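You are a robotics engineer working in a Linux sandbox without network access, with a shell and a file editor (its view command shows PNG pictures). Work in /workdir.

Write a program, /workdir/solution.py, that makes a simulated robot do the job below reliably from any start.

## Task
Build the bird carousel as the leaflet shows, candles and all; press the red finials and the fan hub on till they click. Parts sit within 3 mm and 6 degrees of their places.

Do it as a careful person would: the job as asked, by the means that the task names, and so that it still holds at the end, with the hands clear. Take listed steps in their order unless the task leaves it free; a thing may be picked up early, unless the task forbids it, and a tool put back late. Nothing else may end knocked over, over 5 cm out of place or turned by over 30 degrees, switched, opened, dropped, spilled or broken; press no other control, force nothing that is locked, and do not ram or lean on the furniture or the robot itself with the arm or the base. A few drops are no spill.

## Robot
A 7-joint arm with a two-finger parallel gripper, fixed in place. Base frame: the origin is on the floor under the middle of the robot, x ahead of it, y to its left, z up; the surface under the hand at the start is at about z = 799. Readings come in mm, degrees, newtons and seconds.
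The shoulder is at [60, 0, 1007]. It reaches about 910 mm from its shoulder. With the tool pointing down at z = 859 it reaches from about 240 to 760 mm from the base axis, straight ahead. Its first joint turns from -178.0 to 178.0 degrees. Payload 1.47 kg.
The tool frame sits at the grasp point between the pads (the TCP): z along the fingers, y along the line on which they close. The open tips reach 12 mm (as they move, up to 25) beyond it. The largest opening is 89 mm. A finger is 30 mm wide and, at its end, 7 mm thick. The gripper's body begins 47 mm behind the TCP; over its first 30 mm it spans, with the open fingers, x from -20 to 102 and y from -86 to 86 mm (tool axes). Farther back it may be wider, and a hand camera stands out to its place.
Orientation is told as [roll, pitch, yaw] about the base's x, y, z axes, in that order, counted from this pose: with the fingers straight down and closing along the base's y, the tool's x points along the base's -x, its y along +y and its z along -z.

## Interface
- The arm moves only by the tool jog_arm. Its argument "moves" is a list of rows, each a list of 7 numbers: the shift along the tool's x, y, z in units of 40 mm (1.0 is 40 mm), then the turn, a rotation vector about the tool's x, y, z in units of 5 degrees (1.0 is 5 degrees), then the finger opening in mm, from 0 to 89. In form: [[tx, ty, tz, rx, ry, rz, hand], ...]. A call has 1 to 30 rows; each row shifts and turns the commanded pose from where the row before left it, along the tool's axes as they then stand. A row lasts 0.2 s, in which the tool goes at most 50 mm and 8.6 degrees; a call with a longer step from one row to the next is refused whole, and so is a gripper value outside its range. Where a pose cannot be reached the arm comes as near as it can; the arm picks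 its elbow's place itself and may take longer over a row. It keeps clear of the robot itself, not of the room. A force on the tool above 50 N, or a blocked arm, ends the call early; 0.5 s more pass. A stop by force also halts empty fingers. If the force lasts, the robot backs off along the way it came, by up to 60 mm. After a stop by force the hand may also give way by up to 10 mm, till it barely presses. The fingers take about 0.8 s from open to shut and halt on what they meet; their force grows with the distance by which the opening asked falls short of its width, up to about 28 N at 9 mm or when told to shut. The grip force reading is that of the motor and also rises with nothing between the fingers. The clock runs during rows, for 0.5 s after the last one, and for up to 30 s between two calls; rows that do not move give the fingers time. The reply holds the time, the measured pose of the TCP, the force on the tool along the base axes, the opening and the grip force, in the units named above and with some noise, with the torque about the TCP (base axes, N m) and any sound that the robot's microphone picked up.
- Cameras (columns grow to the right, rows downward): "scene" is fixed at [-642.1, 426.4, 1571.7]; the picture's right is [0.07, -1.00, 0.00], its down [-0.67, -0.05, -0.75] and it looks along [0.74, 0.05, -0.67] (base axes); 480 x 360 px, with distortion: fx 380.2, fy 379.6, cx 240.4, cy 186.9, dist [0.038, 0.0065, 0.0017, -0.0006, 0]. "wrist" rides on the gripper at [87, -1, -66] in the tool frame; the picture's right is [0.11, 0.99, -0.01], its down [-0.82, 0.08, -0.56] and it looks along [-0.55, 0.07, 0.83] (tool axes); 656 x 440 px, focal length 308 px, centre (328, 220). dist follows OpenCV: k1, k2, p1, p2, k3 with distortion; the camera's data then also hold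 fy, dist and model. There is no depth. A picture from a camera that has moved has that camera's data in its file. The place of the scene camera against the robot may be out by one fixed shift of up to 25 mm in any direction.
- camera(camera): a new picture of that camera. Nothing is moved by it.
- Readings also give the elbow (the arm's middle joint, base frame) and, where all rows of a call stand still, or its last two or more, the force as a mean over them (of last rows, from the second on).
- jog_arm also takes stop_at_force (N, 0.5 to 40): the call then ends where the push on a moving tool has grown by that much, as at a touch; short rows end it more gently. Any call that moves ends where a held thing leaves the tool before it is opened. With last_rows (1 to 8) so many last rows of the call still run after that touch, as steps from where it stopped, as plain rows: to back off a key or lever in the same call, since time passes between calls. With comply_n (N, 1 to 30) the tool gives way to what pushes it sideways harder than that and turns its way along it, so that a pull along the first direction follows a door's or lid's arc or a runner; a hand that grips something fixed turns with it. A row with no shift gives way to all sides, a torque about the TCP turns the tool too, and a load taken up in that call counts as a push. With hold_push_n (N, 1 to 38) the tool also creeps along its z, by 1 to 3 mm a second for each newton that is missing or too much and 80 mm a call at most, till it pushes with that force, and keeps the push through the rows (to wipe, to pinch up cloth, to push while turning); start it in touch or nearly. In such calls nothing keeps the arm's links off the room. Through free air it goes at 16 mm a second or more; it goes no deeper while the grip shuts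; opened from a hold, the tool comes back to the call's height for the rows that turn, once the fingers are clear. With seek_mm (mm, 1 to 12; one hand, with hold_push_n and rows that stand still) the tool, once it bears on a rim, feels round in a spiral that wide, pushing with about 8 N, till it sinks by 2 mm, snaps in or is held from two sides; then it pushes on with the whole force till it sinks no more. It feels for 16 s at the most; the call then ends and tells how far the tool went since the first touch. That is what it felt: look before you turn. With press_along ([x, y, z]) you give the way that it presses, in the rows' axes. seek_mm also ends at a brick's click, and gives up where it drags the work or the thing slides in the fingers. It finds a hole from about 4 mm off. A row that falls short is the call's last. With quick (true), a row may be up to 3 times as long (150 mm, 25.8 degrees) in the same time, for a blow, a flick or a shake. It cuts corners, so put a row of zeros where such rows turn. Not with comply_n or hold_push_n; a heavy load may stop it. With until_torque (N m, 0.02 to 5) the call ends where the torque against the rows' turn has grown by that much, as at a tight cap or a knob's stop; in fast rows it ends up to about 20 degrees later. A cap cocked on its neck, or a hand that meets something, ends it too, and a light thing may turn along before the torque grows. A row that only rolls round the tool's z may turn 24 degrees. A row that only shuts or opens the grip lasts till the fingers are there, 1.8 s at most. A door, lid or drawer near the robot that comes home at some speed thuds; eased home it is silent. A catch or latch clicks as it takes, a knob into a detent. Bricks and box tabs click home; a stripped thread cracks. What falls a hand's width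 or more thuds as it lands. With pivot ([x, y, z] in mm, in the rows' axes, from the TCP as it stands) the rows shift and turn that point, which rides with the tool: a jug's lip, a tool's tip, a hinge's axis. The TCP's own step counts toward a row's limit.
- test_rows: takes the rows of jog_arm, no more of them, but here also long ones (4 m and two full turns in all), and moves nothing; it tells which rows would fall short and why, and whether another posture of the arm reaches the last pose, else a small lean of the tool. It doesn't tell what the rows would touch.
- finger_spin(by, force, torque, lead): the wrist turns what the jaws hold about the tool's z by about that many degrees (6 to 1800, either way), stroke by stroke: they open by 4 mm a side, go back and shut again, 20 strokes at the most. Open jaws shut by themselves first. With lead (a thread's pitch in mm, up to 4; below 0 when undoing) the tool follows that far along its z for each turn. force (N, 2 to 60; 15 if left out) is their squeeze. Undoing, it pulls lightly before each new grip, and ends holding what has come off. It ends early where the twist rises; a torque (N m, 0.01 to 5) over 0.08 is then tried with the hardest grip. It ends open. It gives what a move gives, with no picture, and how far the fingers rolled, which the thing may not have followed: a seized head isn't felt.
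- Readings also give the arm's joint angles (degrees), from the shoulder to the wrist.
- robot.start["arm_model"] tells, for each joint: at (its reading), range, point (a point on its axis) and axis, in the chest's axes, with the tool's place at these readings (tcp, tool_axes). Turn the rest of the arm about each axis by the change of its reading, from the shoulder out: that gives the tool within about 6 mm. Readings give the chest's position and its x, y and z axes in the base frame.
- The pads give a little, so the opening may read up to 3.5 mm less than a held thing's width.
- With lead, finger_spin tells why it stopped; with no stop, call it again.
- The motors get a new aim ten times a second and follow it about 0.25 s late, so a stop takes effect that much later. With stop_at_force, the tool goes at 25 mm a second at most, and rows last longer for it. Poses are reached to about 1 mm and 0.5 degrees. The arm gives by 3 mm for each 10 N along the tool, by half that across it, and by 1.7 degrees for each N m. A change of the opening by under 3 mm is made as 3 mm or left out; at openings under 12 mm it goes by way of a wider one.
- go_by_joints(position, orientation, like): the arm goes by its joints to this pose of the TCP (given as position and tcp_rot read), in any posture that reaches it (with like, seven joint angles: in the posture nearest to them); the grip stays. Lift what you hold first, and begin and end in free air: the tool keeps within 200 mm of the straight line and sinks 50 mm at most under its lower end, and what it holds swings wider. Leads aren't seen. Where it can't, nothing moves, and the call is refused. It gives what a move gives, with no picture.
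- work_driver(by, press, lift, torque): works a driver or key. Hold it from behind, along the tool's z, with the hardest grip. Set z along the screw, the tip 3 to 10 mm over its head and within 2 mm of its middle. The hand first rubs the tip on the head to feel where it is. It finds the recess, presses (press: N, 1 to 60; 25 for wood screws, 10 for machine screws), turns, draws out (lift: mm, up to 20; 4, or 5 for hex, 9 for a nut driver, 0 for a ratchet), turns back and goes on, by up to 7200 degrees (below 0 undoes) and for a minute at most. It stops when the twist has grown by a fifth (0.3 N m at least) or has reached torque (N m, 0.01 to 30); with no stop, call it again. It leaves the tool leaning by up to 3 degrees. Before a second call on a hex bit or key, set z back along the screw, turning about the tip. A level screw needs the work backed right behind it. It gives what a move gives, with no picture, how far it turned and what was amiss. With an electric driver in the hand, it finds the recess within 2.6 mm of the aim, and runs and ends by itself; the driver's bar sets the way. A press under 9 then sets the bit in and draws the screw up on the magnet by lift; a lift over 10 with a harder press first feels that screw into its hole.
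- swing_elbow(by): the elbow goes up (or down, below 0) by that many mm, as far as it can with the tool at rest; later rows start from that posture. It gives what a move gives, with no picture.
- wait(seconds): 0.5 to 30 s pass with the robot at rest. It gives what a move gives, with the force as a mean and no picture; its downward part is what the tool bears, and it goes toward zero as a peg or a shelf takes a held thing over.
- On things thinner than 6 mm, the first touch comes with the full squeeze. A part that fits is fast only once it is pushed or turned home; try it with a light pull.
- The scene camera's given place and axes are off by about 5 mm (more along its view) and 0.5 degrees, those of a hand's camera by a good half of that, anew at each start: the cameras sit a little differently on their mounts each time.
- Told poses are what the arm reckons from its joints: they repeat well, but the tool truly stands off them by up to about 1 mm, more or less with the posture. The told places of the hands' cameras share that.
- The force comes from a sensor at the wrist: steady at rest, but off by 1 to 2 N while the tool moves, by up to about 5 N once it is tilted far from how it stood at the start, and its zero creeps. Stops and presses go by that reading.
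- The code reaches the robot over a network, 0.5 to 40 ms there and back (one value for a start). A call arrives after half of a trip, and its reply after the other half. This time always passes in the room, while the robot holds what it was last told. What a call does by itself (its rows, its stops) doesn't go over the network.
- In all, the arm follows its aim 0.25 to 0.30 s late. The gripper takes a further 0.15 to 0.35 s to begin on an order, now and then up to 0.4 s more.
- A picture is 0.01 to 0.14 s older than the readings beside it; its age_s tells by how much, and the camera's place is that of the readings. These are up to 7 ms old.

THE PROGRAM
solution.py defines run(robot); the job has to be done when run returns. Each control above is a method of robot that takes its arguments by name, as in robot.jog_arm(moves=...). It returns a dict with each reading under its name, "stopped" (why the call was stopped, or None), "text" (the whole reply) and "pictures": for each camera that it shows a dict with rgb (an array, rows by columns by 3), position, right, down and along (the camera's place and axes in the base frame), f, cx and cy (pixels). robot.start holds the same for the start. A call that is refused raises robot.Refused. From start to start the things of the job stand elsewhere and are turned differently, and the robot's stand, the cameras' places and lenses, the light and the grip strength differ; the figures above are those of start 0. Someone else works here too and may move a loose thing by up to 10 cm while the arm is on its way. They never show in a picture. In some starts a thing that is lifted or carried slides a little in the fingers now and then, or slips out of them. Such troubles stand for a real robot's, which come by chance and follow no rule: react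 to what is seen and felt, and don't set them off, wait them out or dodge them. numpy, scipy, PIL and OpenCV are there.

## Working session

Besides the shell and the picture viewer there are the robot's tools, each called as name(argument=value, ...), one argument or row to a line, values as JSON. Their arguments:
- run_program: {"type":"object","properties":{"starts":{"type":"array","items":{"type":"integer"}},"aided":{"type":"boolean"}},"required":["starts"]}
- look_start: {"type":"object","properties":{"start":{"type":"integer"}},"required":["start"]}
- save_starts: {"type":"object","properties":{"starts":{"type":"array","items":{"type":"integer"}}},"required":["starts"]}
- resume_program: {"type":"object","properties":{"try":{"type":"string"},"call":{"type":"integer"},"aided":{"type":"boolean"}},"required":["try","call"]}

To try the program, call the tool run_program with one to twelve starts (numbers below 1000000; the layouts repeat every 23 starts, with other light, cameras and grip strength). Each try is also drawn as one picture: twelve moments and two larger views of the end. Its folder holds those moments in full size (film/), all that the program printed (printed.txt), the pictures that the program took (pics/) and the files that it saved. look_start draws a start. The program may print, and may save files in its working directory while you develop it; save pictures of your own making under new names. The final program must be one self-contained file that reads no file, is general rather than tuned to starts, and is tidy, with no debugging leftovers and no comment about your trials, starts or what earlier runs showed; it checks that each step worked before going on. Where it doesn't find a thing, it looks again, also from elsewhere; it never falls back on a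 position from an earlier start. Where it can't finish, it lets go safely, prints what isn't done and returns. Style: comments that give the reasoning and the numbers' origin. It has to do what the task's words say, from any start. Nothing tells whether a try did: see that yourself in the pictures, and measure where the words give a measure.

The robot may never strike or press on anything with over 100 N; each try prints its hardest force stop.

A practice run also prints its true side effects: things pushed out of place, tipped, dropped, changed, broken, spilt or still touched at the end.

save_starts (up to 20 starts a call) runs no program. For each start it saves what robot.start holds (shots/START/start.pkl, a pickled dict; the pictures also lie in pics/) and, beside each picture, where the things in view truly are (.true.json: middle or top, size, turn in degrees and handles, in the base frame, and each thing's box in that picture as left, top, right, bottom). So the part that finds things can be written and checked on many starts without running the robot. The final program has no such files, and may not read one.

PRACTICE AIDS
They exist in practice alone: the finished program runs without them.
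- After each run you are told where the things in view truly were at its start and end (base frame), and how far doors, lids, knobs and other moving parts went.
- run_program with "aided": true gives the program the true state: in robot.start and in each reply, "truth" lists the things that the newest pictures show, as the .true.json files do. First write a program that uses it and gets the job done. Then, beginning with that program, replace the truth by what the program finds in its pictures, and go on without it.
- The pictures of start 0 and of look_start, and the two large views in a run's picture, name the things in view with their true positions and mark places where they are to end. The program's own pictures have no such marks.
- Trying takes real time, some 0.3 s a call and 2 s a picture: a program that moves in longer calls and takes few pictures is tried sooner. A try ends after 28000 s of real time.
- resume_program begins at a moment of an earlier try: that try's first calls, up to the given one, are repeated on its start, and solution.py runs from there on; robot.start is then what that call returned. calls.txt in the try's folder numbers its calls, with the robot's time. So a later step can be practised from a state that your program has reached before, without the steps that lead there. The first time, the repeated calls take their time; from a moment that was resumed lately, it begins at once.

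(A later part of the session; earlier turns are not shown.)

```bash
cd /workdir && cat src/g_*.py
```

```text
# ---------------------------------------------------------------------------------------------
# The bench: what is where, and moving about and looking without touching anything
# ---------------------------------------------------------------------------------------------

PARTS = {'turntable': 1, 'bird': 2, 'candle': 4, 'pillar': 2, 'bridge': 1, 'finial': 2, 'hub': 1, 'vane': 6}
TOLD_TABLE = 799        # from the robot's description; the true height is within 10 mm of it
ALOFT = 330             # at this height over the table the hand clears the carousel by its own length
# How far a part may be off in its seat, by the play of its pegs and the arm's own error of about
# half a millimetre: (mm sideways, mm up, degrees of lean, degrees of turn).
PLAY = {'base': (0.7, 0.4, 0.05, 0.4), 'turntable': (0.5, 0.3, 1, 4), 'bird': (0.5, 0.3, 0.5, 4),
        'candle': (0.4, 0.3, 1, 0), 'pillar': (0.4, 0.3, 0.3, 0), 'bridge': (0.7, 0.4, 0.2, 0.5),
        'finial': (0.7, 0.4, 0.3, 0), 'hub': (1.2, 0.4, 0.4, 4), 'vane': (0.5, 0.4, 4, 3)}
# (radius, bearing) from the shoulder of overlapping views from above, covering the arm's side of the table.
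SURVEY = [(400, b) for b in (-5, 20, 45, 70, 95)] + [(600, b) for b in (85, 66, 47, 28, 9, -10)] + [(520, -26)]


class Bench:
    def __init__(self, robot):
        self.arm, self.kinematics = Arm(robot), Kinematics(robot.start)
        self.mount_error, self.table, self.scale = np.eye(4), TOLD_TABLE, 1.0
        self.shapes, self.bodies, self.built, self.clutter = {}, [], [], np.zeros((0, 3))
        self.base = self.edge = self.held = self.taken_at = None
        self.hold = self.first_hold = None      # the held part's pose in the tool frame, now and when it was taken
        self.overview, self.shunned = [], []
        self.gone = []          # (kind, place) of parts that were last seen there
        self.idle = 0           # steps since the last one that put a part in its place
        self.stale = False      # whether something has turned out not to be as the overview shows
        # The arm's own foot, and the mast beside it on the robot's stand (placed from the scene camera's view).
        stand = Shape([lathe([(65, -250), (65, 60)]), lathe([(42, -250), (42, 550)], (-200, 180, 0))])
        self.stand = self.kinematics.shoulder + stand.skin(15)[0]

    def all_of(self, kind):
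        return [body for body in self.bodies if body.kind == kind]

    def loose(self, kind):
        return [body for body in self.all_of(kind) if body not in self.built]

    def besides(self, *parts):
        return [body for body in self.bodies if body not in (*parts, self.held)]

    def on_table(self, point):
        return np.array([point[0], point[1], self.table])

    def room(self, *ignored):
        return Room(np.vstack([self.clutter] + [body.points for body in self.besides(*ignored)]), self.table)

    def planner(self, *ignored):
        return Planner(self.kinematics, Room(np.vstack([self.room(*ignored).points, self.stand]), self.table), self.shunned)

    def look(self):
        picture = self.arm.picture()
        tool = told_camera(picture) @ inv(self.arm.mount)
        return View(picture, tool, self.arm.gap, self.mount_error, self.held and self.held.moved(tool @ self.hold))

    def aiming(self, target, distance, side, lean):
        """The tool pose that centres a target, with the camera on the given side (a bearing) of the hand.

        At a `lean` of 0 the fingers point straight down, at 33 the camera does.
        """
        T = turn(Z, side + 180) @ pose(FINGERS_DOWN) @ turn(Y, lean) @ pose(self.arm.mount[:3, :3])
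        return shift(target - distance * T[:3, 2]) @ T @ inv(self.arm.mount)

    def load(self, opening):
        """The box round the held part in the tool frame, or else that between the fingers, where nothing may pass."""
        if self.held is None:
            return (-15, -opening / 2, -47), (15, opening / 2, 25)
        corners = apply(self.hold, self.held.shape.corners)
        corners = np.vstack([corners, corners * (1, -1, 1)])
        return corners.min(0), corners.max(0)

    def travel(self, tool, joints):
        arm, planner = self.arm, Planner(self.kinematics, self.room(), [])
        opening = max(arm.opening, arm.gap)
        for _ in range(5):
            route = planner.route((arm.tool, arm.joints), (tool, joints), opening, self.load(opening))
            if route:
                break
            # Higher up there is more room, and on its way the arm may find itself an easier posture.
            arm.jog(shift(np.clip(self.table + ALOFT - arm.tool[2, 3], 0, 60) * Z) @ arm.tool, step=5, stop_at_force=5)
        else:
            raise Trouble('there is no clear way for the arm')
        first, stops = route
        if apart(arm.tool, first)[0] > 2:
            arm.move(first, step=30)
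        for stop in stops:
            arm.swing_to(*stop)
        arm.move(tool)

    def back_away(self):
        """Draw the hand out of a tight spot, upward or along its fingers, whichever has more room."""
        arm, room = self.arm, self.planner().room
        if room.spare(arm.tool, arm.gap) < 2:
            ways = [shift(LIFT * Z) @ arm.tool] + [arm.tool @ shift(-BACK_OFF * Z)] * (self.held is None)
            arm.jog(max(ways, key=lambda T: sum(min(room.spare(between(arm.tool, T, t), arm.gap), 1) for t in (0.2, 0.5, 1))),
                    step=5, stop_at_force=15)

    def look_at(self, target, distance, sides=range(0, 360, 30), leans=(33, 10)):
        """A list of one picture, from the handiest of the given directions; empty if none leaves room."""
        arm, planner, options = self.arm, self.planner(), []
        opening = arm.opening if self.held else WIDE_OPEN       # open fingers hide the least
        for side, lean in itertools.product(sides, leans):
            tool = self.aiming(target, distance, side, lean)
            if planner.room.spare(tool, opening, self.load(opening)) > 1.5:
                strain, joints = self.kinematics.follow([tool])
                if strain < 1.5 and planner.room.clears_arm(self.kinematics.forward(joints)[1]):
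                    options.append((strain + np.abs(joints[0] - arm.joints).max() / 100, (tool, joints[0])))
        if not options:
            return []
        self.travel(*cheapest(options))
        if arm.opening != opening:
            arm.grip(opening)
        return [self.look()]

    def look_round_carousel(self):
        middle, facing = apply(self.base.pose, 110 * Z), bearing(self.base.middle - self.kinematics.shoulder)
        views = self.look_at(middle, 290, leans=(25,))
        for side in (-110, 0, 110):
            views += self.look_at(middle, 290, facing + side + np.array([-20, 0, 20]), (-25, -10))
        return views

    def come_to(self, tool, joints):
        """Go to a pose by way of one beside it; the two pictures together tell depth."""
        room, opening, options = self.planner().room, self.arm.opening, []
        for offset in ((0, 70, -25), (0, -70, -25), (0, 80, -70), (0, -80, -70), (-60, 0, -50), (0, 0, -50)):
            beside = tool @ shift(offset)
            (solved,), (reached,) = self.kinematics.solve([beside], joints)
            spare = min(room.spare(between(tool, beside, t), opening, self.load(opening)) for t in (0.25, 0.5, 0.75, 1))
            if reached and spare > 0.8 and np.abs(solved - joints).max() < 50:
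                options.append((self.kinematics.strain(solved) + len(options) / 4 - beside[2, 3] / 200, (beside, solved)))
        if not options:
            self.travel(tool, joints)
            return [self.look()]
        self.travel(*cheapest(options))
        first = self.look()
        self.arm.move(tool)
        return [first, self.look()]

    def overlook(self):
        """Picture the whole table from 400 mm up, where the fingers clear all that stands on it."""
        arm, foot = self.arm, self.on_table(self.kinematics.shoulder)
        arm.move(self.planner().raised(arm.tool, arm.joints, self.table + ALOFT)[0])
        arm.opening, self.overview = WIDE_OPEN, []
        for radius, side in SURVEY:
            tool = frame(-Z, heading(side + 90), foot + radius * heading(side) + 400 * Z) @ turn(Z, 180) @ inv(arm.mount)
            if not self.overview:
                arm.swing_to([tool], self.kinematics.follow([tool])[1])
            arm.move(tool, step=45)
            self.overview.append(self.look())
        return self.atlas()

    def atlas(self):
        return Atlas(self.overview, self.on_table(self.kinematics.shoulder) + 380 * heading(40), 600, self.edge)

    def calibrate(self, T, scale, views):
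        T, self.scale, self.mount_error, match = calibrate(T, scale, views)
        if match < 0.3:
            raise Trouble('the base was not found')
        self.table = T[2, 3]
        self.shapes = {kind: Shape(solids, self.scale) for kind, solids in SOLIDS.items()}
        self.base = Body('base', self.shapes['base'], T)
        self.bodies, self.built = [self.base], [self.base]
        for view in self.overview + views:
            view.correct(self.mount_error)
        self.edge = find_table_edge(self.overview, T[:3, 3], self.on_table(self.kinematics.shoulder))

    def survey(self):
        """Find the base, calibrate the camera on it, then find the parts and the clutter."""
        atlas = self.overlook()
        T, scale = find_base(self.overview, atlas.middle, 400)
        views = nearest_views(self.overview, T[:3, 3], 6)
        self.calibrate(T, scale, views)
        # The camera's place on the hand shows only when the hand turns and leans about a fixed thing.
        self.clutter = find_clutter(self.overview, self.edge, self.bodies)
        self.add_found(('turntable', 'candle', 'pillar'))
        facing, views = bearing(T[:3, 3] - self.kinematics.shoulder), views[:3]
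        for side, lean in ((-130, 0), (-85, -15), (-45, 15), (0, -20), (45, 15), (85, -15), (130, 0)):
            for distance in (185, 230, 280):
                more = self.look_at(self.base.middle, distance, [facing + side], (lean,))
                views += more
                if more:
                    break
        self.calibrate(self.base.pose, self.scale, views)
        self.find_loose()

    def survey_again(self):
        """Keep what is still in its place, and find the rest afresh."""
        atlas = self.overlook()
        if not self.refit(self.base, nearest_views(self.overview, self.base.middle, 5)):
            self.find_base_again(atlas)
        self.bodies = [body for body in self.bodies if body in self.built or body.kind in HOLES
                       or self.refit(body, nearest_views(self.overview, body.middle, 4))]
        self.find_loose()
        self.stale = False

    def find_base_again(self, atlas):
        near = Atlas(atlas.views, self.on_table(self.base.middle), 130)
        before, views = self.base.pose, nearest_views(atlas.views, self.base.middle, 5)
        for _, body in search('base', self.base.shape, USUAL_RESTS['base'], 2, near, []):
            # The base looks the same turned half round; it will have turned the lesser way.
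            self.carry(self.base, cheapest([(apart(T, before)[1], T) for T in (body.pose, body.pose @ turn(Z, 180))]))
            if self.refit(self.base, views):
                return
        self.carry(self.base, before)
        raise Trouble('the base was not found')

    def add_found(self, kinds):
        whole = self.atlas()
        for kind in kinds:
            # From above a pillar is a mere dark dot, so it is sought where the candles stand.
            candles = [body.middle for body in self.all_of('rack') or self.loose('candle') if kind == 'pillar']
            atlas = Atlas(self.overview, self.on_table(np.mean(candles, 0)), 120) if candles else whole
            rests = all_rests(kind) if self.last_seen(kind) else USUAL_RESTS[kind]
            found = self.candidates(kind, rests, self.missing(kind), atlas)
            self.bodies += [body for score, body in found if score > RECOGNISED]

    def add_board(self, kind, kinds_in_it):
        """A board's edges are soft and much hidden, so it is placed by the parts that stand in its holes."""
        feet = [self.on_table(body.pose[:3, 3])
                for name in kinds_in_it for body in self.loose(name) if body.pose[2, 2] > 0.99]
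        holes, known = HOLES[kind] * self.scale, self.all_of(kind)
        boards = [Body(kind, self.shapes[kind], shift(a) @ turn(Z, bearing(b - a) - bearing(q - p)) @ shift(-p))
                  for a, b in itertools.combinations(feet, 2) for p, q in itertools.permutations(holes, 2)
                  if abs(norm(b - a) - norm(q - p)) < 3]

        def merit(board):
            filled = sum(norm(apply(board.pose, holes) - foot).min() < 3 for foot in feet)
            views = nearest_views(self.overview, board.middle, 4)
            return filled + (2 if board in known else sweep(board, views, lattice(2, 2)).max())

        if boards:
            self.bodies = self.besides(*known) + [max(known + boards, key=merit)]

    def missing(self, kind):
        return PARTS.get(kind, 1) - len(self.all_of(kind))

    def last_seen(self, kind):
        return [place for other, place in self.gone if other == kind]

    def candidates(self, kind, rests, count, atlas):
        """Like search, leaving out places at which a closer look has shown no such part."""
        empty = self.last_seen(kind)
        found = search(kind, self.shapes[kind], rests, count + len(empty), atlas, self.bodies) if count else []
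        return [(score, body) for score, body in found if all(norm(body.middle - place) > 5 for place in empty)][:count]

    def find_loose(self):
        self.add_found(PARTS)
        self.add_board('rack', ('candle', 'pillar'))
        self.add_board('board', ('vane',))
        self.clutter = find_clutter(self.overview, self.edge, self.bodies)

    def lose(self, part):
        self.bodies, self.built = self.besides(part), [body for body in self.built if body is not part]
        self.gone.append((part.kind, part.middle))

    def hunt(self, kind):
        """Look closely for a missing part: where it was last seen, then wherever the overview hints at one."""
        if any(self.find_near(kind, place, 120, True) for place in self.last_seen(kind)[-1:]):
            return
        hints = self.candidates(kind, all_rests(kind), 3, self.atlas())
        if not any(self.find_near(kind, hint.middle, 40, self.idle > 3) for _, hint in hints):
            self.stale = True
            raise Trouble(f'a {kind} was not found')

    def find_near(self, kind, place, radius, fallen):
        """Look down on a patch from three sides for a part that lies there in any way; add it if it is there."""
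        place = self.on_table(place)
        distance = radius / 2 + 180 + max(self.shapes[kind].high[2], 30)     # the fingers must clear it, were it on end
        sides = 40 * self.idle + np.array([0, 120, 240])       # not the same three each time
        views = [view for side in sides for view in self.look_at(place + 60 * heading(side), distance)]
        atlas = Atlas(views or self.overview, place, radius, self.edge)
        found = search(kind, self.shapes[kind], all_rests(kind), 1, atlas, self.bodies)
        if fallen and all(score < RECOGNISED + 0.08 for score, _ in found):
            # Among so many guesses, chance matches come out better by up to 0.08; but the longer
            # nothing else turns up, the likelier it is that the best of them is the part.
            doubt = max(0.08 - 0.015 * max(self.idle - 2, 0), 0)
            found += [(score - doubt, body) for score, body in search_askew(kind, self.shapes[kind], atlas, self.bodies)]
        score, body = max(found, key=lambda pair: pair[0], default=(0, None))
        if score <= RECOGNISED:
            return self.find_near(kind, body.middle, 40, fallen) if score > 0.2 and radius > 40 else None
        if kind == 'vane':
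            body.pose = peg_side(body, atlas.views, self.bodies)
        self.bodies.append(body)
        self.clutter = self.clutter[cKDTree(body.points).query(self.clutter)[0] > 20]
        return body

    def look_afresh(self, part, radius):
        """Forget how a part lies, and find it again from close by."""
        self.lose(part)
        found = self.find_near(part.kind, part.middle, radius, radius > 30)
        if found is None:
            self.stale = True
            raise Trouble(f'a {part.kind} is not where it was')
        self.gone.pop()
        return found

    def refit(self, body, views):
        """Correct a body's pose from close-ups. Returns whether it is still there."""
        lean, rise = PLAY[body.kind][2], 3 if body.kind == 'vane' else 0.3
        freedoms = [(PLAY[body.kind], body.pose)] * (body in self.built) + [((4, rise, lean, 8), shift(body.middle))]
        # Upright turned parts look the same from every side; so does the turntable with both its pins covered.
        plain = (body.kind in ('candle', 'pillar', 'finial') and body.pose[2, 2] > 0.9
                 or sum(bird.parent is body for bird in self.all_of('bird')) == 2)
        # Round outlines match in any turn, which would hold the fit back from a bird's tail or the bare hub's holes.
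        bare = not any(other.parent is body for other in self.built)
        turns = {'bird': (0, -10, 10, -20, 20), 'hub': (0, -15, 15, 30)}.get(body.kind, (0,)) if bare else (0,)
        for (side, rise, lean, yaw), axes in freedoms:
            T, match = max((fit(body.moved(body.pose @ turn(Z, a)), views, self.besides(body),
                                (side, side, rise, lean, lean, 0 if plain else yaw), axes, (4 + side, 4, 3, 2, 1.3, 1, 1))
                            for a in turns), key=lambda result: result[1])
            if match > RECOGNISED:
                self.carry(body, T)
                return True
        return False

    def confirm(self, body, views):
        """Refit a body; it has to be there in the newest view of its place too, for it may be moved at any time."""
        def match(thing):
            showing = [view for view in views if view.shows(thing.points).mean() > 0.3] or views
            return fit(thing, showing[-1:], self.besides(thing), [0.5] * 6, reaches=(2, 1))[1]

        # What is built onto it may hide most of it, but then vouches for it.
        if not (self.refit(body, views) and match(body) > 0.25
                or any(match(rider) > RECOGNISED for rider in self.built if rider.parent is body)):
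            self.stale = True
            if body not in self.built:
                self.lose(body)
            raise Trouble(f'a {body.kind} is not where it was')

    def carry(self, body, T):
        """Move a body to pose T, and all that is built on it along with it."""
        for other in self.built:
            if other.parent is body:
                self.carry(other, T @ inv(body.pose) @ other.pose)
        body.pose = T

    def find_pins(self, turntable, views):
        """Turn the turntable's pose so that its pins lie on the two opposite spots that differ most from the disc."""
        circle = apply(turntable.pose, [apply(turn(Z, a), PINS[0] + (PIN_TOP - 4) * Z) * self.scale for a in range(360)])
        spindle = Body('spindle', Shape([lathe([(10, 0), (10, 90), (6, SPINDLE_TOP + 4)])], self.scale), turntable.pose)
        odd = np.zeros(360)
        for view in views:
            colours, clear = sample(view.lab, view.project(circle)[None])[0], view.shows(circle)
            for body in self.besides(turntable) + view.in_front + [spindle]:
                clear &= ~body.hides(view.eye, circle)
            clear = ndimage.minimum_filter(clear, 9, mode='wrap')
            odd += np.minimum(norm(colours - ndimage.median_filter(colours, (45, 1), mode='wrap')), 20) * clear
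        yaw = np.argmax(ndimage.gaussian_filter(odd[:180] + odd[180:], 3, mode='wrap'))
        turntable.pose = turntable.pose @ turn(Z, wrap(yaw, 180))

    def find_spin(self, turntable, views):
        """Follow the turntable, which spins at a touch, by the birds and vanes that ride on it."""
        riders = [body for body in self.built if body.kind in ('bird', 'vane')]
        if not riders:
            return self.find_pins(turntable, views)

        def match(yaw):
            motion = turntable.pose @ turn(Z, yaw) @ inv(turntable.pose)
            return np.mean([sweep(body.moved(motion @ body.pose), views, lattice(1.1, 1)).max() for body in riders])

        def refined(yaw):
            axes = turntable.pose @ turn(Z, yaw)
            moved = [body.moved(axes @ inv(turntable.pose) @ body.pose) for body in riders]
            poses, matches = zip(*(fit(body, views, self.besides(*riders) + [other for other in moved if other is not body],
                                       (0.3, 0.3, 0.3, 0.3, 0.3, 4), axes, (3, 2, 1)) for body in moved))
            yaws = [np.degrees(rotvec(T @ inv(body.pose))[2]) for T, body in zip(poses, moved)]
            weights = np.array(matches) ** 4
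            return -sum(matches), axes @ turn(Z, yaws @ weights / (weights.sum() + 0.01))

        (cost, T), found = refined(0), refined(max(range(-180, 180, 3), key=lambda yaw: match(yaw) - abs(yaw) / 2000))
        return self.carry(turntable, cheapest([(cost - 0.1, T), found]))

    def refit_carousel(self, views):
        self.refit(self.base, views)
        for body in self.built:
            if body.kind == 'turntable':
                self.find_spin(body, views)

    def ways_to_sit(self, part, tool):
        """Axes in the pads' plane, and the turns out of that plane that the held part may have taken."""
        across = tool[:3, 1] @ part.pose[:3, :3]
        if part.kind not in ('bird', 'vane') or abs(across[0]) > 0.5:
            return tool @ shift(15 * Z), [np.eye(4)]
        middle = apply(part.pose, (STEM if part.kind == 'vane' else BREAST) * self.scale)
        axes = frame(np.cross(part.pose[:3, 0], tool[:3, 1]), part.pose[:3, 0], middle)
        if part.kind == 'bird':     # its round body rolls on the pads till its foot or its tail meets one
            return axes, [turn(Z, yaw) @ turn(X, roll) for yaw in range(-16, 17, 8) for roll in (-6, 0, 6)]
        # A vane's stem can only be rolled as the finger gap allows, which reads 0.3 mm wide.
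        rolls = np.arange(0, 180, 3)
        misfit = np.abs(stem_width(rolls) * self.scale + 0.3 - self.arm.gap)
        rolls = wrap(bearing(across[1:]) - rolls[misfit < misfit.min() + 0.45], 180)
        return axes, [turn(X, roll) for roll in rolls if abs(roll) < 55]

    def refit_held(self, view):
        """See how the part sits in the fingers: it can slide and swivel in the plane of the pads."""
        part = self.held.moved(view.tool @ self.first_hold)
        pads, turns = self.ways_to_sit(part, view.tool)
        roll, yaw = {'bird': (2, 3), 'vane': (2, 0.5)}.get(part.kind, (0.3, 0.5))
        view.in_front.pop()
        T, match = fit(part, [view], self.besides(), (0.4, 0.7, 0.3, roll, 0.7, yaw), pads)
        slides, guesses = lattice(12, 1)[:, [0, 2, 1]] @ pads[:3, :3].T, []
        for out_of_plane, swivel in itertools.product(turns, range(-24, 25, 3)):
            rolled = part.moved(pads @ out_of_plane @ inv(pads) @ part.pose)
            turned = part.moved(pads @ turn(Y, swivel) @ inv(pads) @ rolled.pose)
            costs = norm(slides) / 150 + abs(swivel) / 300 - sweep(turned, [view], slides)
            guesses.append((costs.min(), rolled, shift(slides[costs.argmin()]) @ turned.pose))
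        for _, rolled, guess in sorted(guesses, key=lambda entry: entry[0])[:5]:
            slid, better = fit(rolled, [view], self.besides(), (1, 0.7, 2, roll, 5, yaw), pads, (4, 3, 2, 1.3, 1, 1), guess)
            # Depth shows poorly in one picture, so only a shift in the picture counts as a slide.
            pixels = norm(view.project(part.moved(slid).points) - view.project(part.moved(T).points)).max()
            if better > match + 0.03 and pixels > 4:
                T, match = slid, better
                self.first_hold = inv(view.tool) @ T
        self.hold = inv(view.tool) @ T
        view.in_front.append(self.held.moved(T))
        return match
```

```bash
cd /workdir && cat src/d_find.py
```

```text
# ---------------------------------------------------------------------------------------------
# Finding things
# ---------------------------------------------------------------------------------------------

RECOGNISED = 0.42       # real parts match on 45 to 90 % of their contour, look-alikes on under 40 %
# Wide bounds on lightness, hue and saturation (Lab). Colours shift with the light and the camera,
# and the table may share them, so they only rule places out; the edges decide.
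PALE = ((45, 48, 0.08), (101, 115, 0.54))
DARK = ((8, 5, 0.2), (58, 90, 1.1))
RED = ((15, 0, 0.58), (68, 52, 2))
BLUE = ((20, -120, 0.2), (80, -55, 1))
COLOURS = {'base': DARK, 'turntable': PALE, 'bird': BLUE, 'candle': RED, 'pillar': DARK, 'bridge': PALE,
           'finial': RED, 'hub': DARK, 'vane': PALE}


def coloured(lab, bounds):
    light, a, b = np.moveaxis(lab, -1, 0)
    tone = np.stack([light, bearing((a, b)), np.hypot(a, b) / (light + 16)], -1)
    return np.all((tone > bounds[0]) & (tone < bounds[1]), -1)


def peaks(score, spacing, count):
    """(u, v) of the highest spots of a map, the highest first."""
    score = np.float32(score)
    for _ in range(count):
        _, best, _, (u, v) = cv2.minMaxLoc(score)
        if best > 0.2:
            yield u, v
            cv2.circle(score, (u, v), spacing, 0, -1)


def nearest_views(views, point, count):
    showing = [view for view in views if view.inside(view.project(point))]
    return sorted(showing, key=lambda view: norm(view.eye - point) + 200 * (not view.shows(point)))[:count]


def find_base(views, middle, radius):
    """A first guess at the base's pose and the kit's scale."""
    chart = Chart(views, middle + PLATE_TOP * Z, radius)
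    dark = cv2.blur(np.float32(coloured(chart.lab, DARK)), (55, 55))
    discs = {scale: chart.scan(Body('base', Shape(SOLIDS['base'][:1], scale), shift(middle))) * dark
             for scale in np.arange(0.88, 1.14, 0.03)}
    guesses = []
    for u, v in peaks(np.max(list(discs.values()), 0), 30, 3):
        scale = max(discs, key=lambda k: discs[k][v, u])
        shape, place = Shape(SOLIDS['base'], scale), chart.places(u, v) - PLATE_TOP * Z
        near, offsets = nearest_views(views, place, 4), lattice(4, 2, range(-21, 22, 3))
        for yaw in range(0, 180, 4):
            scores = sweep(Body('base', shape, shift(place) @ turn(Z, yaw)), near, offsets)
            guesses.append((scores.max(), shift(place + offsets[scores.argmax()]) @ turn(Z, yaw), scale))
    return max(guesses, key=lambda guess: guess[0])[1:]


# How each kind comes to rest: (turn from upright, height of its lowest point over the table, the
# turn about the vertical after which it looks the same again, or 0 if it is round).
UPRIGHT, LYING = np.eye(4), turn(Y, 90)
USUAL_RESTS = {
    'base': [(UPRIGHT, 0, 180)], 'turntable': [(UPRIGHT, 2, 0), (turn(Y, 22), 0, 360)],
    'pillar': [(UPRIGHT, 5, 0)], 'candle': [(UPRIGHT, 4, 0)], 'bird': [(UPRIGHT, 0, 360)],
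    'bridge': [(UPRIGHT, 0, 180)], 'hub': [(UPRIGHT, 0, 60)], 'finial': [(LYING, 0, 360), (UPRIGHT, 0, 0)],
    'vane': [(UPRIGHT, BOARD_TOP - VANE_PEG, 360)] + [
        (turn(Y, pitch) @ turn(X, roll), 0, 360) for roll, pitch in ((-35, 12), (-80, -8), (90, -10), (131, 0), (168, 0))]}
FALLEN_RESTS = {
    'turntable': [(turn(Y, 107), 0, 360)], 'pillar': [(LYING, 0, 360)], 'candle': [(LYING, 0, 360)],
    'bird': [(turn(Y, pitch) @ turn(X, roll), 0, 360) for pitch in (-12, 19) for roll in (-90, 90)],
    'bridge': [(turn(X, 90), 0, 180)], 'hub': [(turn(X, 180), 0, 0), (LYING, 0, 360)], 'vane': [(turn(Y, -90), 0, 360)]}


def all_rests(kind):
    """The usual rests, and the ways a dropped part may lie on the table, a board or the base."""
    fallen = [rest for rest in USUAL_RESTS[kind] + FALLEN_RESTS.get(kind, []) if rest[1] == 0]
    return USUAL_RESTS[kind] + FALLEN_RESTS.get(kind, []) + [(tilt, PLATE_TOP, period) for tilt, _, period in fallen]


def set_down(shape, T, place):
    """The pose T, moved so that the shape's middle is over `place` and its lowest point level with it."""
    T = pose(T[:3, :3], -T[:3, :3] @ shape.middle)
    return shift(place - Z * apply(T, shape.corners)[:, 2].min()) @ T


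def colour_share(body, views, others):
    """How much of the body's visible surface has a colour that its kind may have."""
    points, normals = body.shape.skin(np.sqrt(body.shape.areas.sum() / 150))
    points, normals = apply(body.pose, points), normals @ body.pose[:3, :3].T
    fitting = [np.zeros(2)]
    for view in views:
        seen = points[(angle(view.eye - points, normals) < 60) & view.shows(points)]
        for other in others:
            seen = seen[~other.hides(view.eye, seen)]
        fitting.append(coloured(view.lab[view.cells(view.project(seen))], COLOURS[body.kind]))
    return np.concatenate(fitting).mean()


def peg_side(vane, views, others):
    """But for its peg a vane looks the same turned over. Returns its pose with the peg where one shows."""
    stem, peg, blade = SOLIDS['vane']
    scale = vane.shape.scale
    others, peg = others + [Body('vane', Shape([stem, blade], scale), vane.pose)], Shape([peg], scale)
    over = vane.pose @ about(STEM * scale, turn(X, 180))
    here, there = (fit(Body('vane', peg, T), views, others, (0.7, 0.7, 0.7, 2, 2, 2), reaches=(3, 2, 1))[1]
                   for T in (vane.pose, over))
    return over if there > max(here, RECOGNISED) else vane.pose


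def overlap(a, b):
    """Whether two bodies claim the same room."""
    if norm(a.middle - b.middle) > a.shape.radius + b.shape.radius:
        return False
    return np.mean(cKDTree(b.points).query(a.points, distance_upper_bound=5)[0] < 5) > 0.4


class Atlas:
    """Charts of a round patch of the table at any height, made as they are needed."""

    def __init__(self, views, middle, radius, edge=None):
        self.views, self.middle, self.radius, self.edge, self.charts = views, middle, radius, edge, {}

    def covers(self, places):
        """Which places lie in the patch, and not beyond the table's edge if that is known."""
        return (norm(places - self.middle) < self.radius) & (self.edge is None or apply(inv(self.edge), places)[..., 0] > -10)

    def at(self, z):
        level = 6 * round((z - self.middle[2]) / 6)
        if level not in self.charts:
            self.charts[level] = Chart(self.views, self.middle + level * Z, self.radius + 130)
        return self.charts[level]


def search(kind, shape, rests, count, atlas, others, lean=1):
    """The `count` likeliest (score, body) of a kind that rest on the atlas's patch, apart from `others`.

    Every rest and turn is tried at every spot of a chart; the best spots are then tried in the
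    pictures themselves, and the best of those are fitted, free to `lean` by so many degrees and mm.
    """
    lean = 10 if kind == 'vane' else lean       # a vane may lean on its board
    middle, flat = atlas.middle, atlas.at(atlas.middle[2])
    patch = atlas.covers(flat.places(*np.indices(flat.size)))
    guesses, maps = [], []
    for tilt, lift, period in rests:
        body = Body(kind, shape, set_down(shape, tilt, middle + lift * Z))
        chart = atlas.at(np.median(apply(body.pose, flat.contour(body, creases=False)[0])[:, 2]))
        width = min(shape.high[:2] - shape.low[:2]) / 3
        colour = chart.agreement(COLOURS[kind], width) * patch
        if shape.high[2] * tilt[2, 2] > 8 * width:      # a rod on end shows little from above
            colour *= atlas.at(body.middle[2]).agreement(COLOURS[kind], width)
        for yaw in np.linspace(0, period, 1 + int(np.radians(period) * max(shape.radius, 25) / 7), endpoint=False):
            guesses.append(body.moved(about(middle, turn(Z, yaw)) @ body.pose))
            maps.append(np.uint8(chart.scan(guesses[-1]) * colour * 255))
    maps, spots, offsets = np.array(maps), [], lattice(5, 1.6)
    for u, v in peaks(maps.max(0) / 255, 4 + int(min(shape.radius, 30) / 5), 12 + 3 * count):
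        place = flat.places(u, v)
        views, trials = nearest_views(atlas.views, place, 4), []
        for k in np.argsort(255 - maps[:, v, u])[:3 * len(rests)]:
            body = guesses[k].moved(shift(place - middle) @ guesses[k].pose)
            scores = sweep(body, views, offsets)
            trials.append((scores.max(), body.moved(shift(offsets[scores.argmax()]) @ body.pose)))
            if trials[0][0] < 0.35:
                break
        spots.append((sorted(trials, key=lambda trial: -trial[0])[:len(rests)], views))
    fitted, found = [], []
    for trials, views in sorted(spots, key=lambda spot: -spot[0][0][0])[:2 * count + 3]:
        for _, body in trials:
            T, match = fit(body, views, others, (5, 5, lean, lean, lean, 15), reaches=(4, 3, 2, 1.5, 1))
            fitted.append((match * np.sqrt(colour_share(body.moved(T), views, others)), body.moved(T)))
    for score, body in sorted(fitted, key=lambda pair: -pair[0]):
        if not any(overlap(body, other) for other in others + [other for _, other in found]):
            found.append((score, body))
    return found[:count]


def search_askew(kind, shape, atlas, others):
    """Like search, for one part that has fallen so that it leans on something. It is slow, as it tries every tilt."""
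    step = {'turntable': 10, 'pillar': 10}.get(kind, 22)
    tilts = [turn(Y, tilt) @ turn(Z, yaw) for tilt in range(step // 2, 180, step)
             for yaw in np.arange(0, {'bird': 360, 'vane': 360, 'bridge': 180}.get(kind, 1), step / heading(tilt)[1])]
    # It may bear on the table, a board or the base, the cups, the turntable's disc or, if a vane, the fan.
    lifts = [0, PLATE_TOP, SOCKET_TOP, PLATE_TOP + (COLLAR_TOP + HUB_TOP if kind == 'vane' else DISC_TOP)]
    found = []
    for lift, k in itertools.product(lifts, range(0, len(tilts), 12)):
        rests = [(tilt, lift * shape.scale, 360) for tilt in tilts[k:k + 12]]
        found += search(kind, shape, rests, 1, atlas, others, lean=10)
    return sorted(found, key=lambda pair: -pair[0])[:1]


def find_table_edge(views, inland, outside):
    """A frame on the table's edge between two places, with its x pointing onto the table."""
    best = (0, None)
    distances, along = np.arange(90, norm(inland - outside), 2.0), np.arange(-450, 451, 20)
    for yaw in bearing(inland - outside) + np.arange(-30, 30.1, 0.5):
        T = shift(inland) @ turn(Z, yaw)
        lines = apply(T, along[:, None] * Y - distances[:, None, None] * X)
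        hits, count = 0, 20
        for view in views:
            cells = view.cells(view.project(lines))
            direction = round(bearing(view.back[:3, :3] @ T[:3, 0]) / 22.5) % 8
            hits += np.sum(view.ridges[direction][cells] * view.clear[cells], 1)
            count += view.clear[cells].sum(1)
        if max(hits / count) > best[0]:
            best = max(hits / count), T @ shift(-distances[np.argmax(hits / count)] * X)
    return best[1]


def bare_table(view, colour):
    """Which pixels show bare table: wide, smooth regions of the table's colour, in light or in shade."""
    lab = cv2.GaussianBlur(view.lab, (0, 0), 1.2)
    shade = (lab[..., 0] + 16) / (colour[0] + 16)
    tint = (lab[..., 1] + 1j * lab[..., 2]) / (colour[1] + 1j * colour[2]) / shade
    leeway = np.where(view.light[..., 0] > 0.93, 1.7, 1)       # overexposed red bends the colour
    unlike = np.maximum(abs(np.angle(tint, deg=True)) / 12, abs(abs(tint) - 1) / 0.35) / leeway
    slope = np.hypot(*(norm(cv2.Sobel(lab, -1, k, 1 - k, scale=1 / 8)) for k in (1, 0)))
    smooth = cv2.erode(np.uint8((unlike < np.where(shade > 1.03, 1.8, 1)) & (shade > 0.5) & (slope < 1.8)), np.ones((3, 3)))
    # Narrow necks are cut first, or the table would leak onto the top of a block of the same colour.
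    core = cv2.erode(smooth, np.ones((9, 9)))
    _, regions, stats, _ = cv2.connectedComponentsWithStats(core, connectivity=4)
    return cv2.dilate(core * (stats[regions, cv2.CC_STAT_AREA] > 1600), np.ones((19, 19))) * smooth * view.clear > 0


def find_clutter(views, edge, known):
    """Points round whatever else stands on the table: the room that no sight of bare table passes through."""
    cell, top = 5, 280          # the leaflet's stand, the tallest thing about, is 250 mm high
    ground = apply(edge, np.arange(15, 750, cell)[:, None, None] * X + np.arange(-750, 750, cell)[:, None] * Y)
    colour = np.median(np.vstack([view.lab[view.cells(view.project(ground))][view.shows(ground)] for view in views]), 0)
    votes = []
    for view in views:
        telling = view.clear.copy()
        for body in known:
            view.paint(telling, apply(body.pose, body.shape.corners), 0)
        view.paint(telling, apply(edge, [(8, -2000, 0), (8, 2000, 0), (-2000, 0, 0)]), 0)
        # A sight of table outweighs three of something unknown; known things and the floor count a
        # little against clutter, and the shadows beside them not at all.
        votes.append(np.where(bare_table(view, colour), -3.2, cv2.erode(telling, np.ones((17, 17))))
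                     - 0.6 * (view.clear > telling))
    solid = np.zeros((*ground.shape[:2], top // cell), bool)
    standing = np.ones(ground.shape[:2], bool)
    for k in range(1, top // cell):
        total = sum(vote[view.cells(view.project(ground[standing] + k * cell * Z))] for view, vote in zip(views, votes))
        standing[standing] = total >= (0 if k > 1 else 0.5)
        solid[..., k] = ndimage.binary_opening(standing, np.ones((2, 2)))
    # Grain and stains give low specks; real things reach 20 mm somewhere.
    solid = ndimage.binary_propagation(solid & (np.arange(top // cell) * cell >= 20), mask=solid)
    i, j, k = np.nonzero(solid & ~ndimage.binary_erosion(solid))
    return ground[i, j] + np.outer(k * cell, Z)
```

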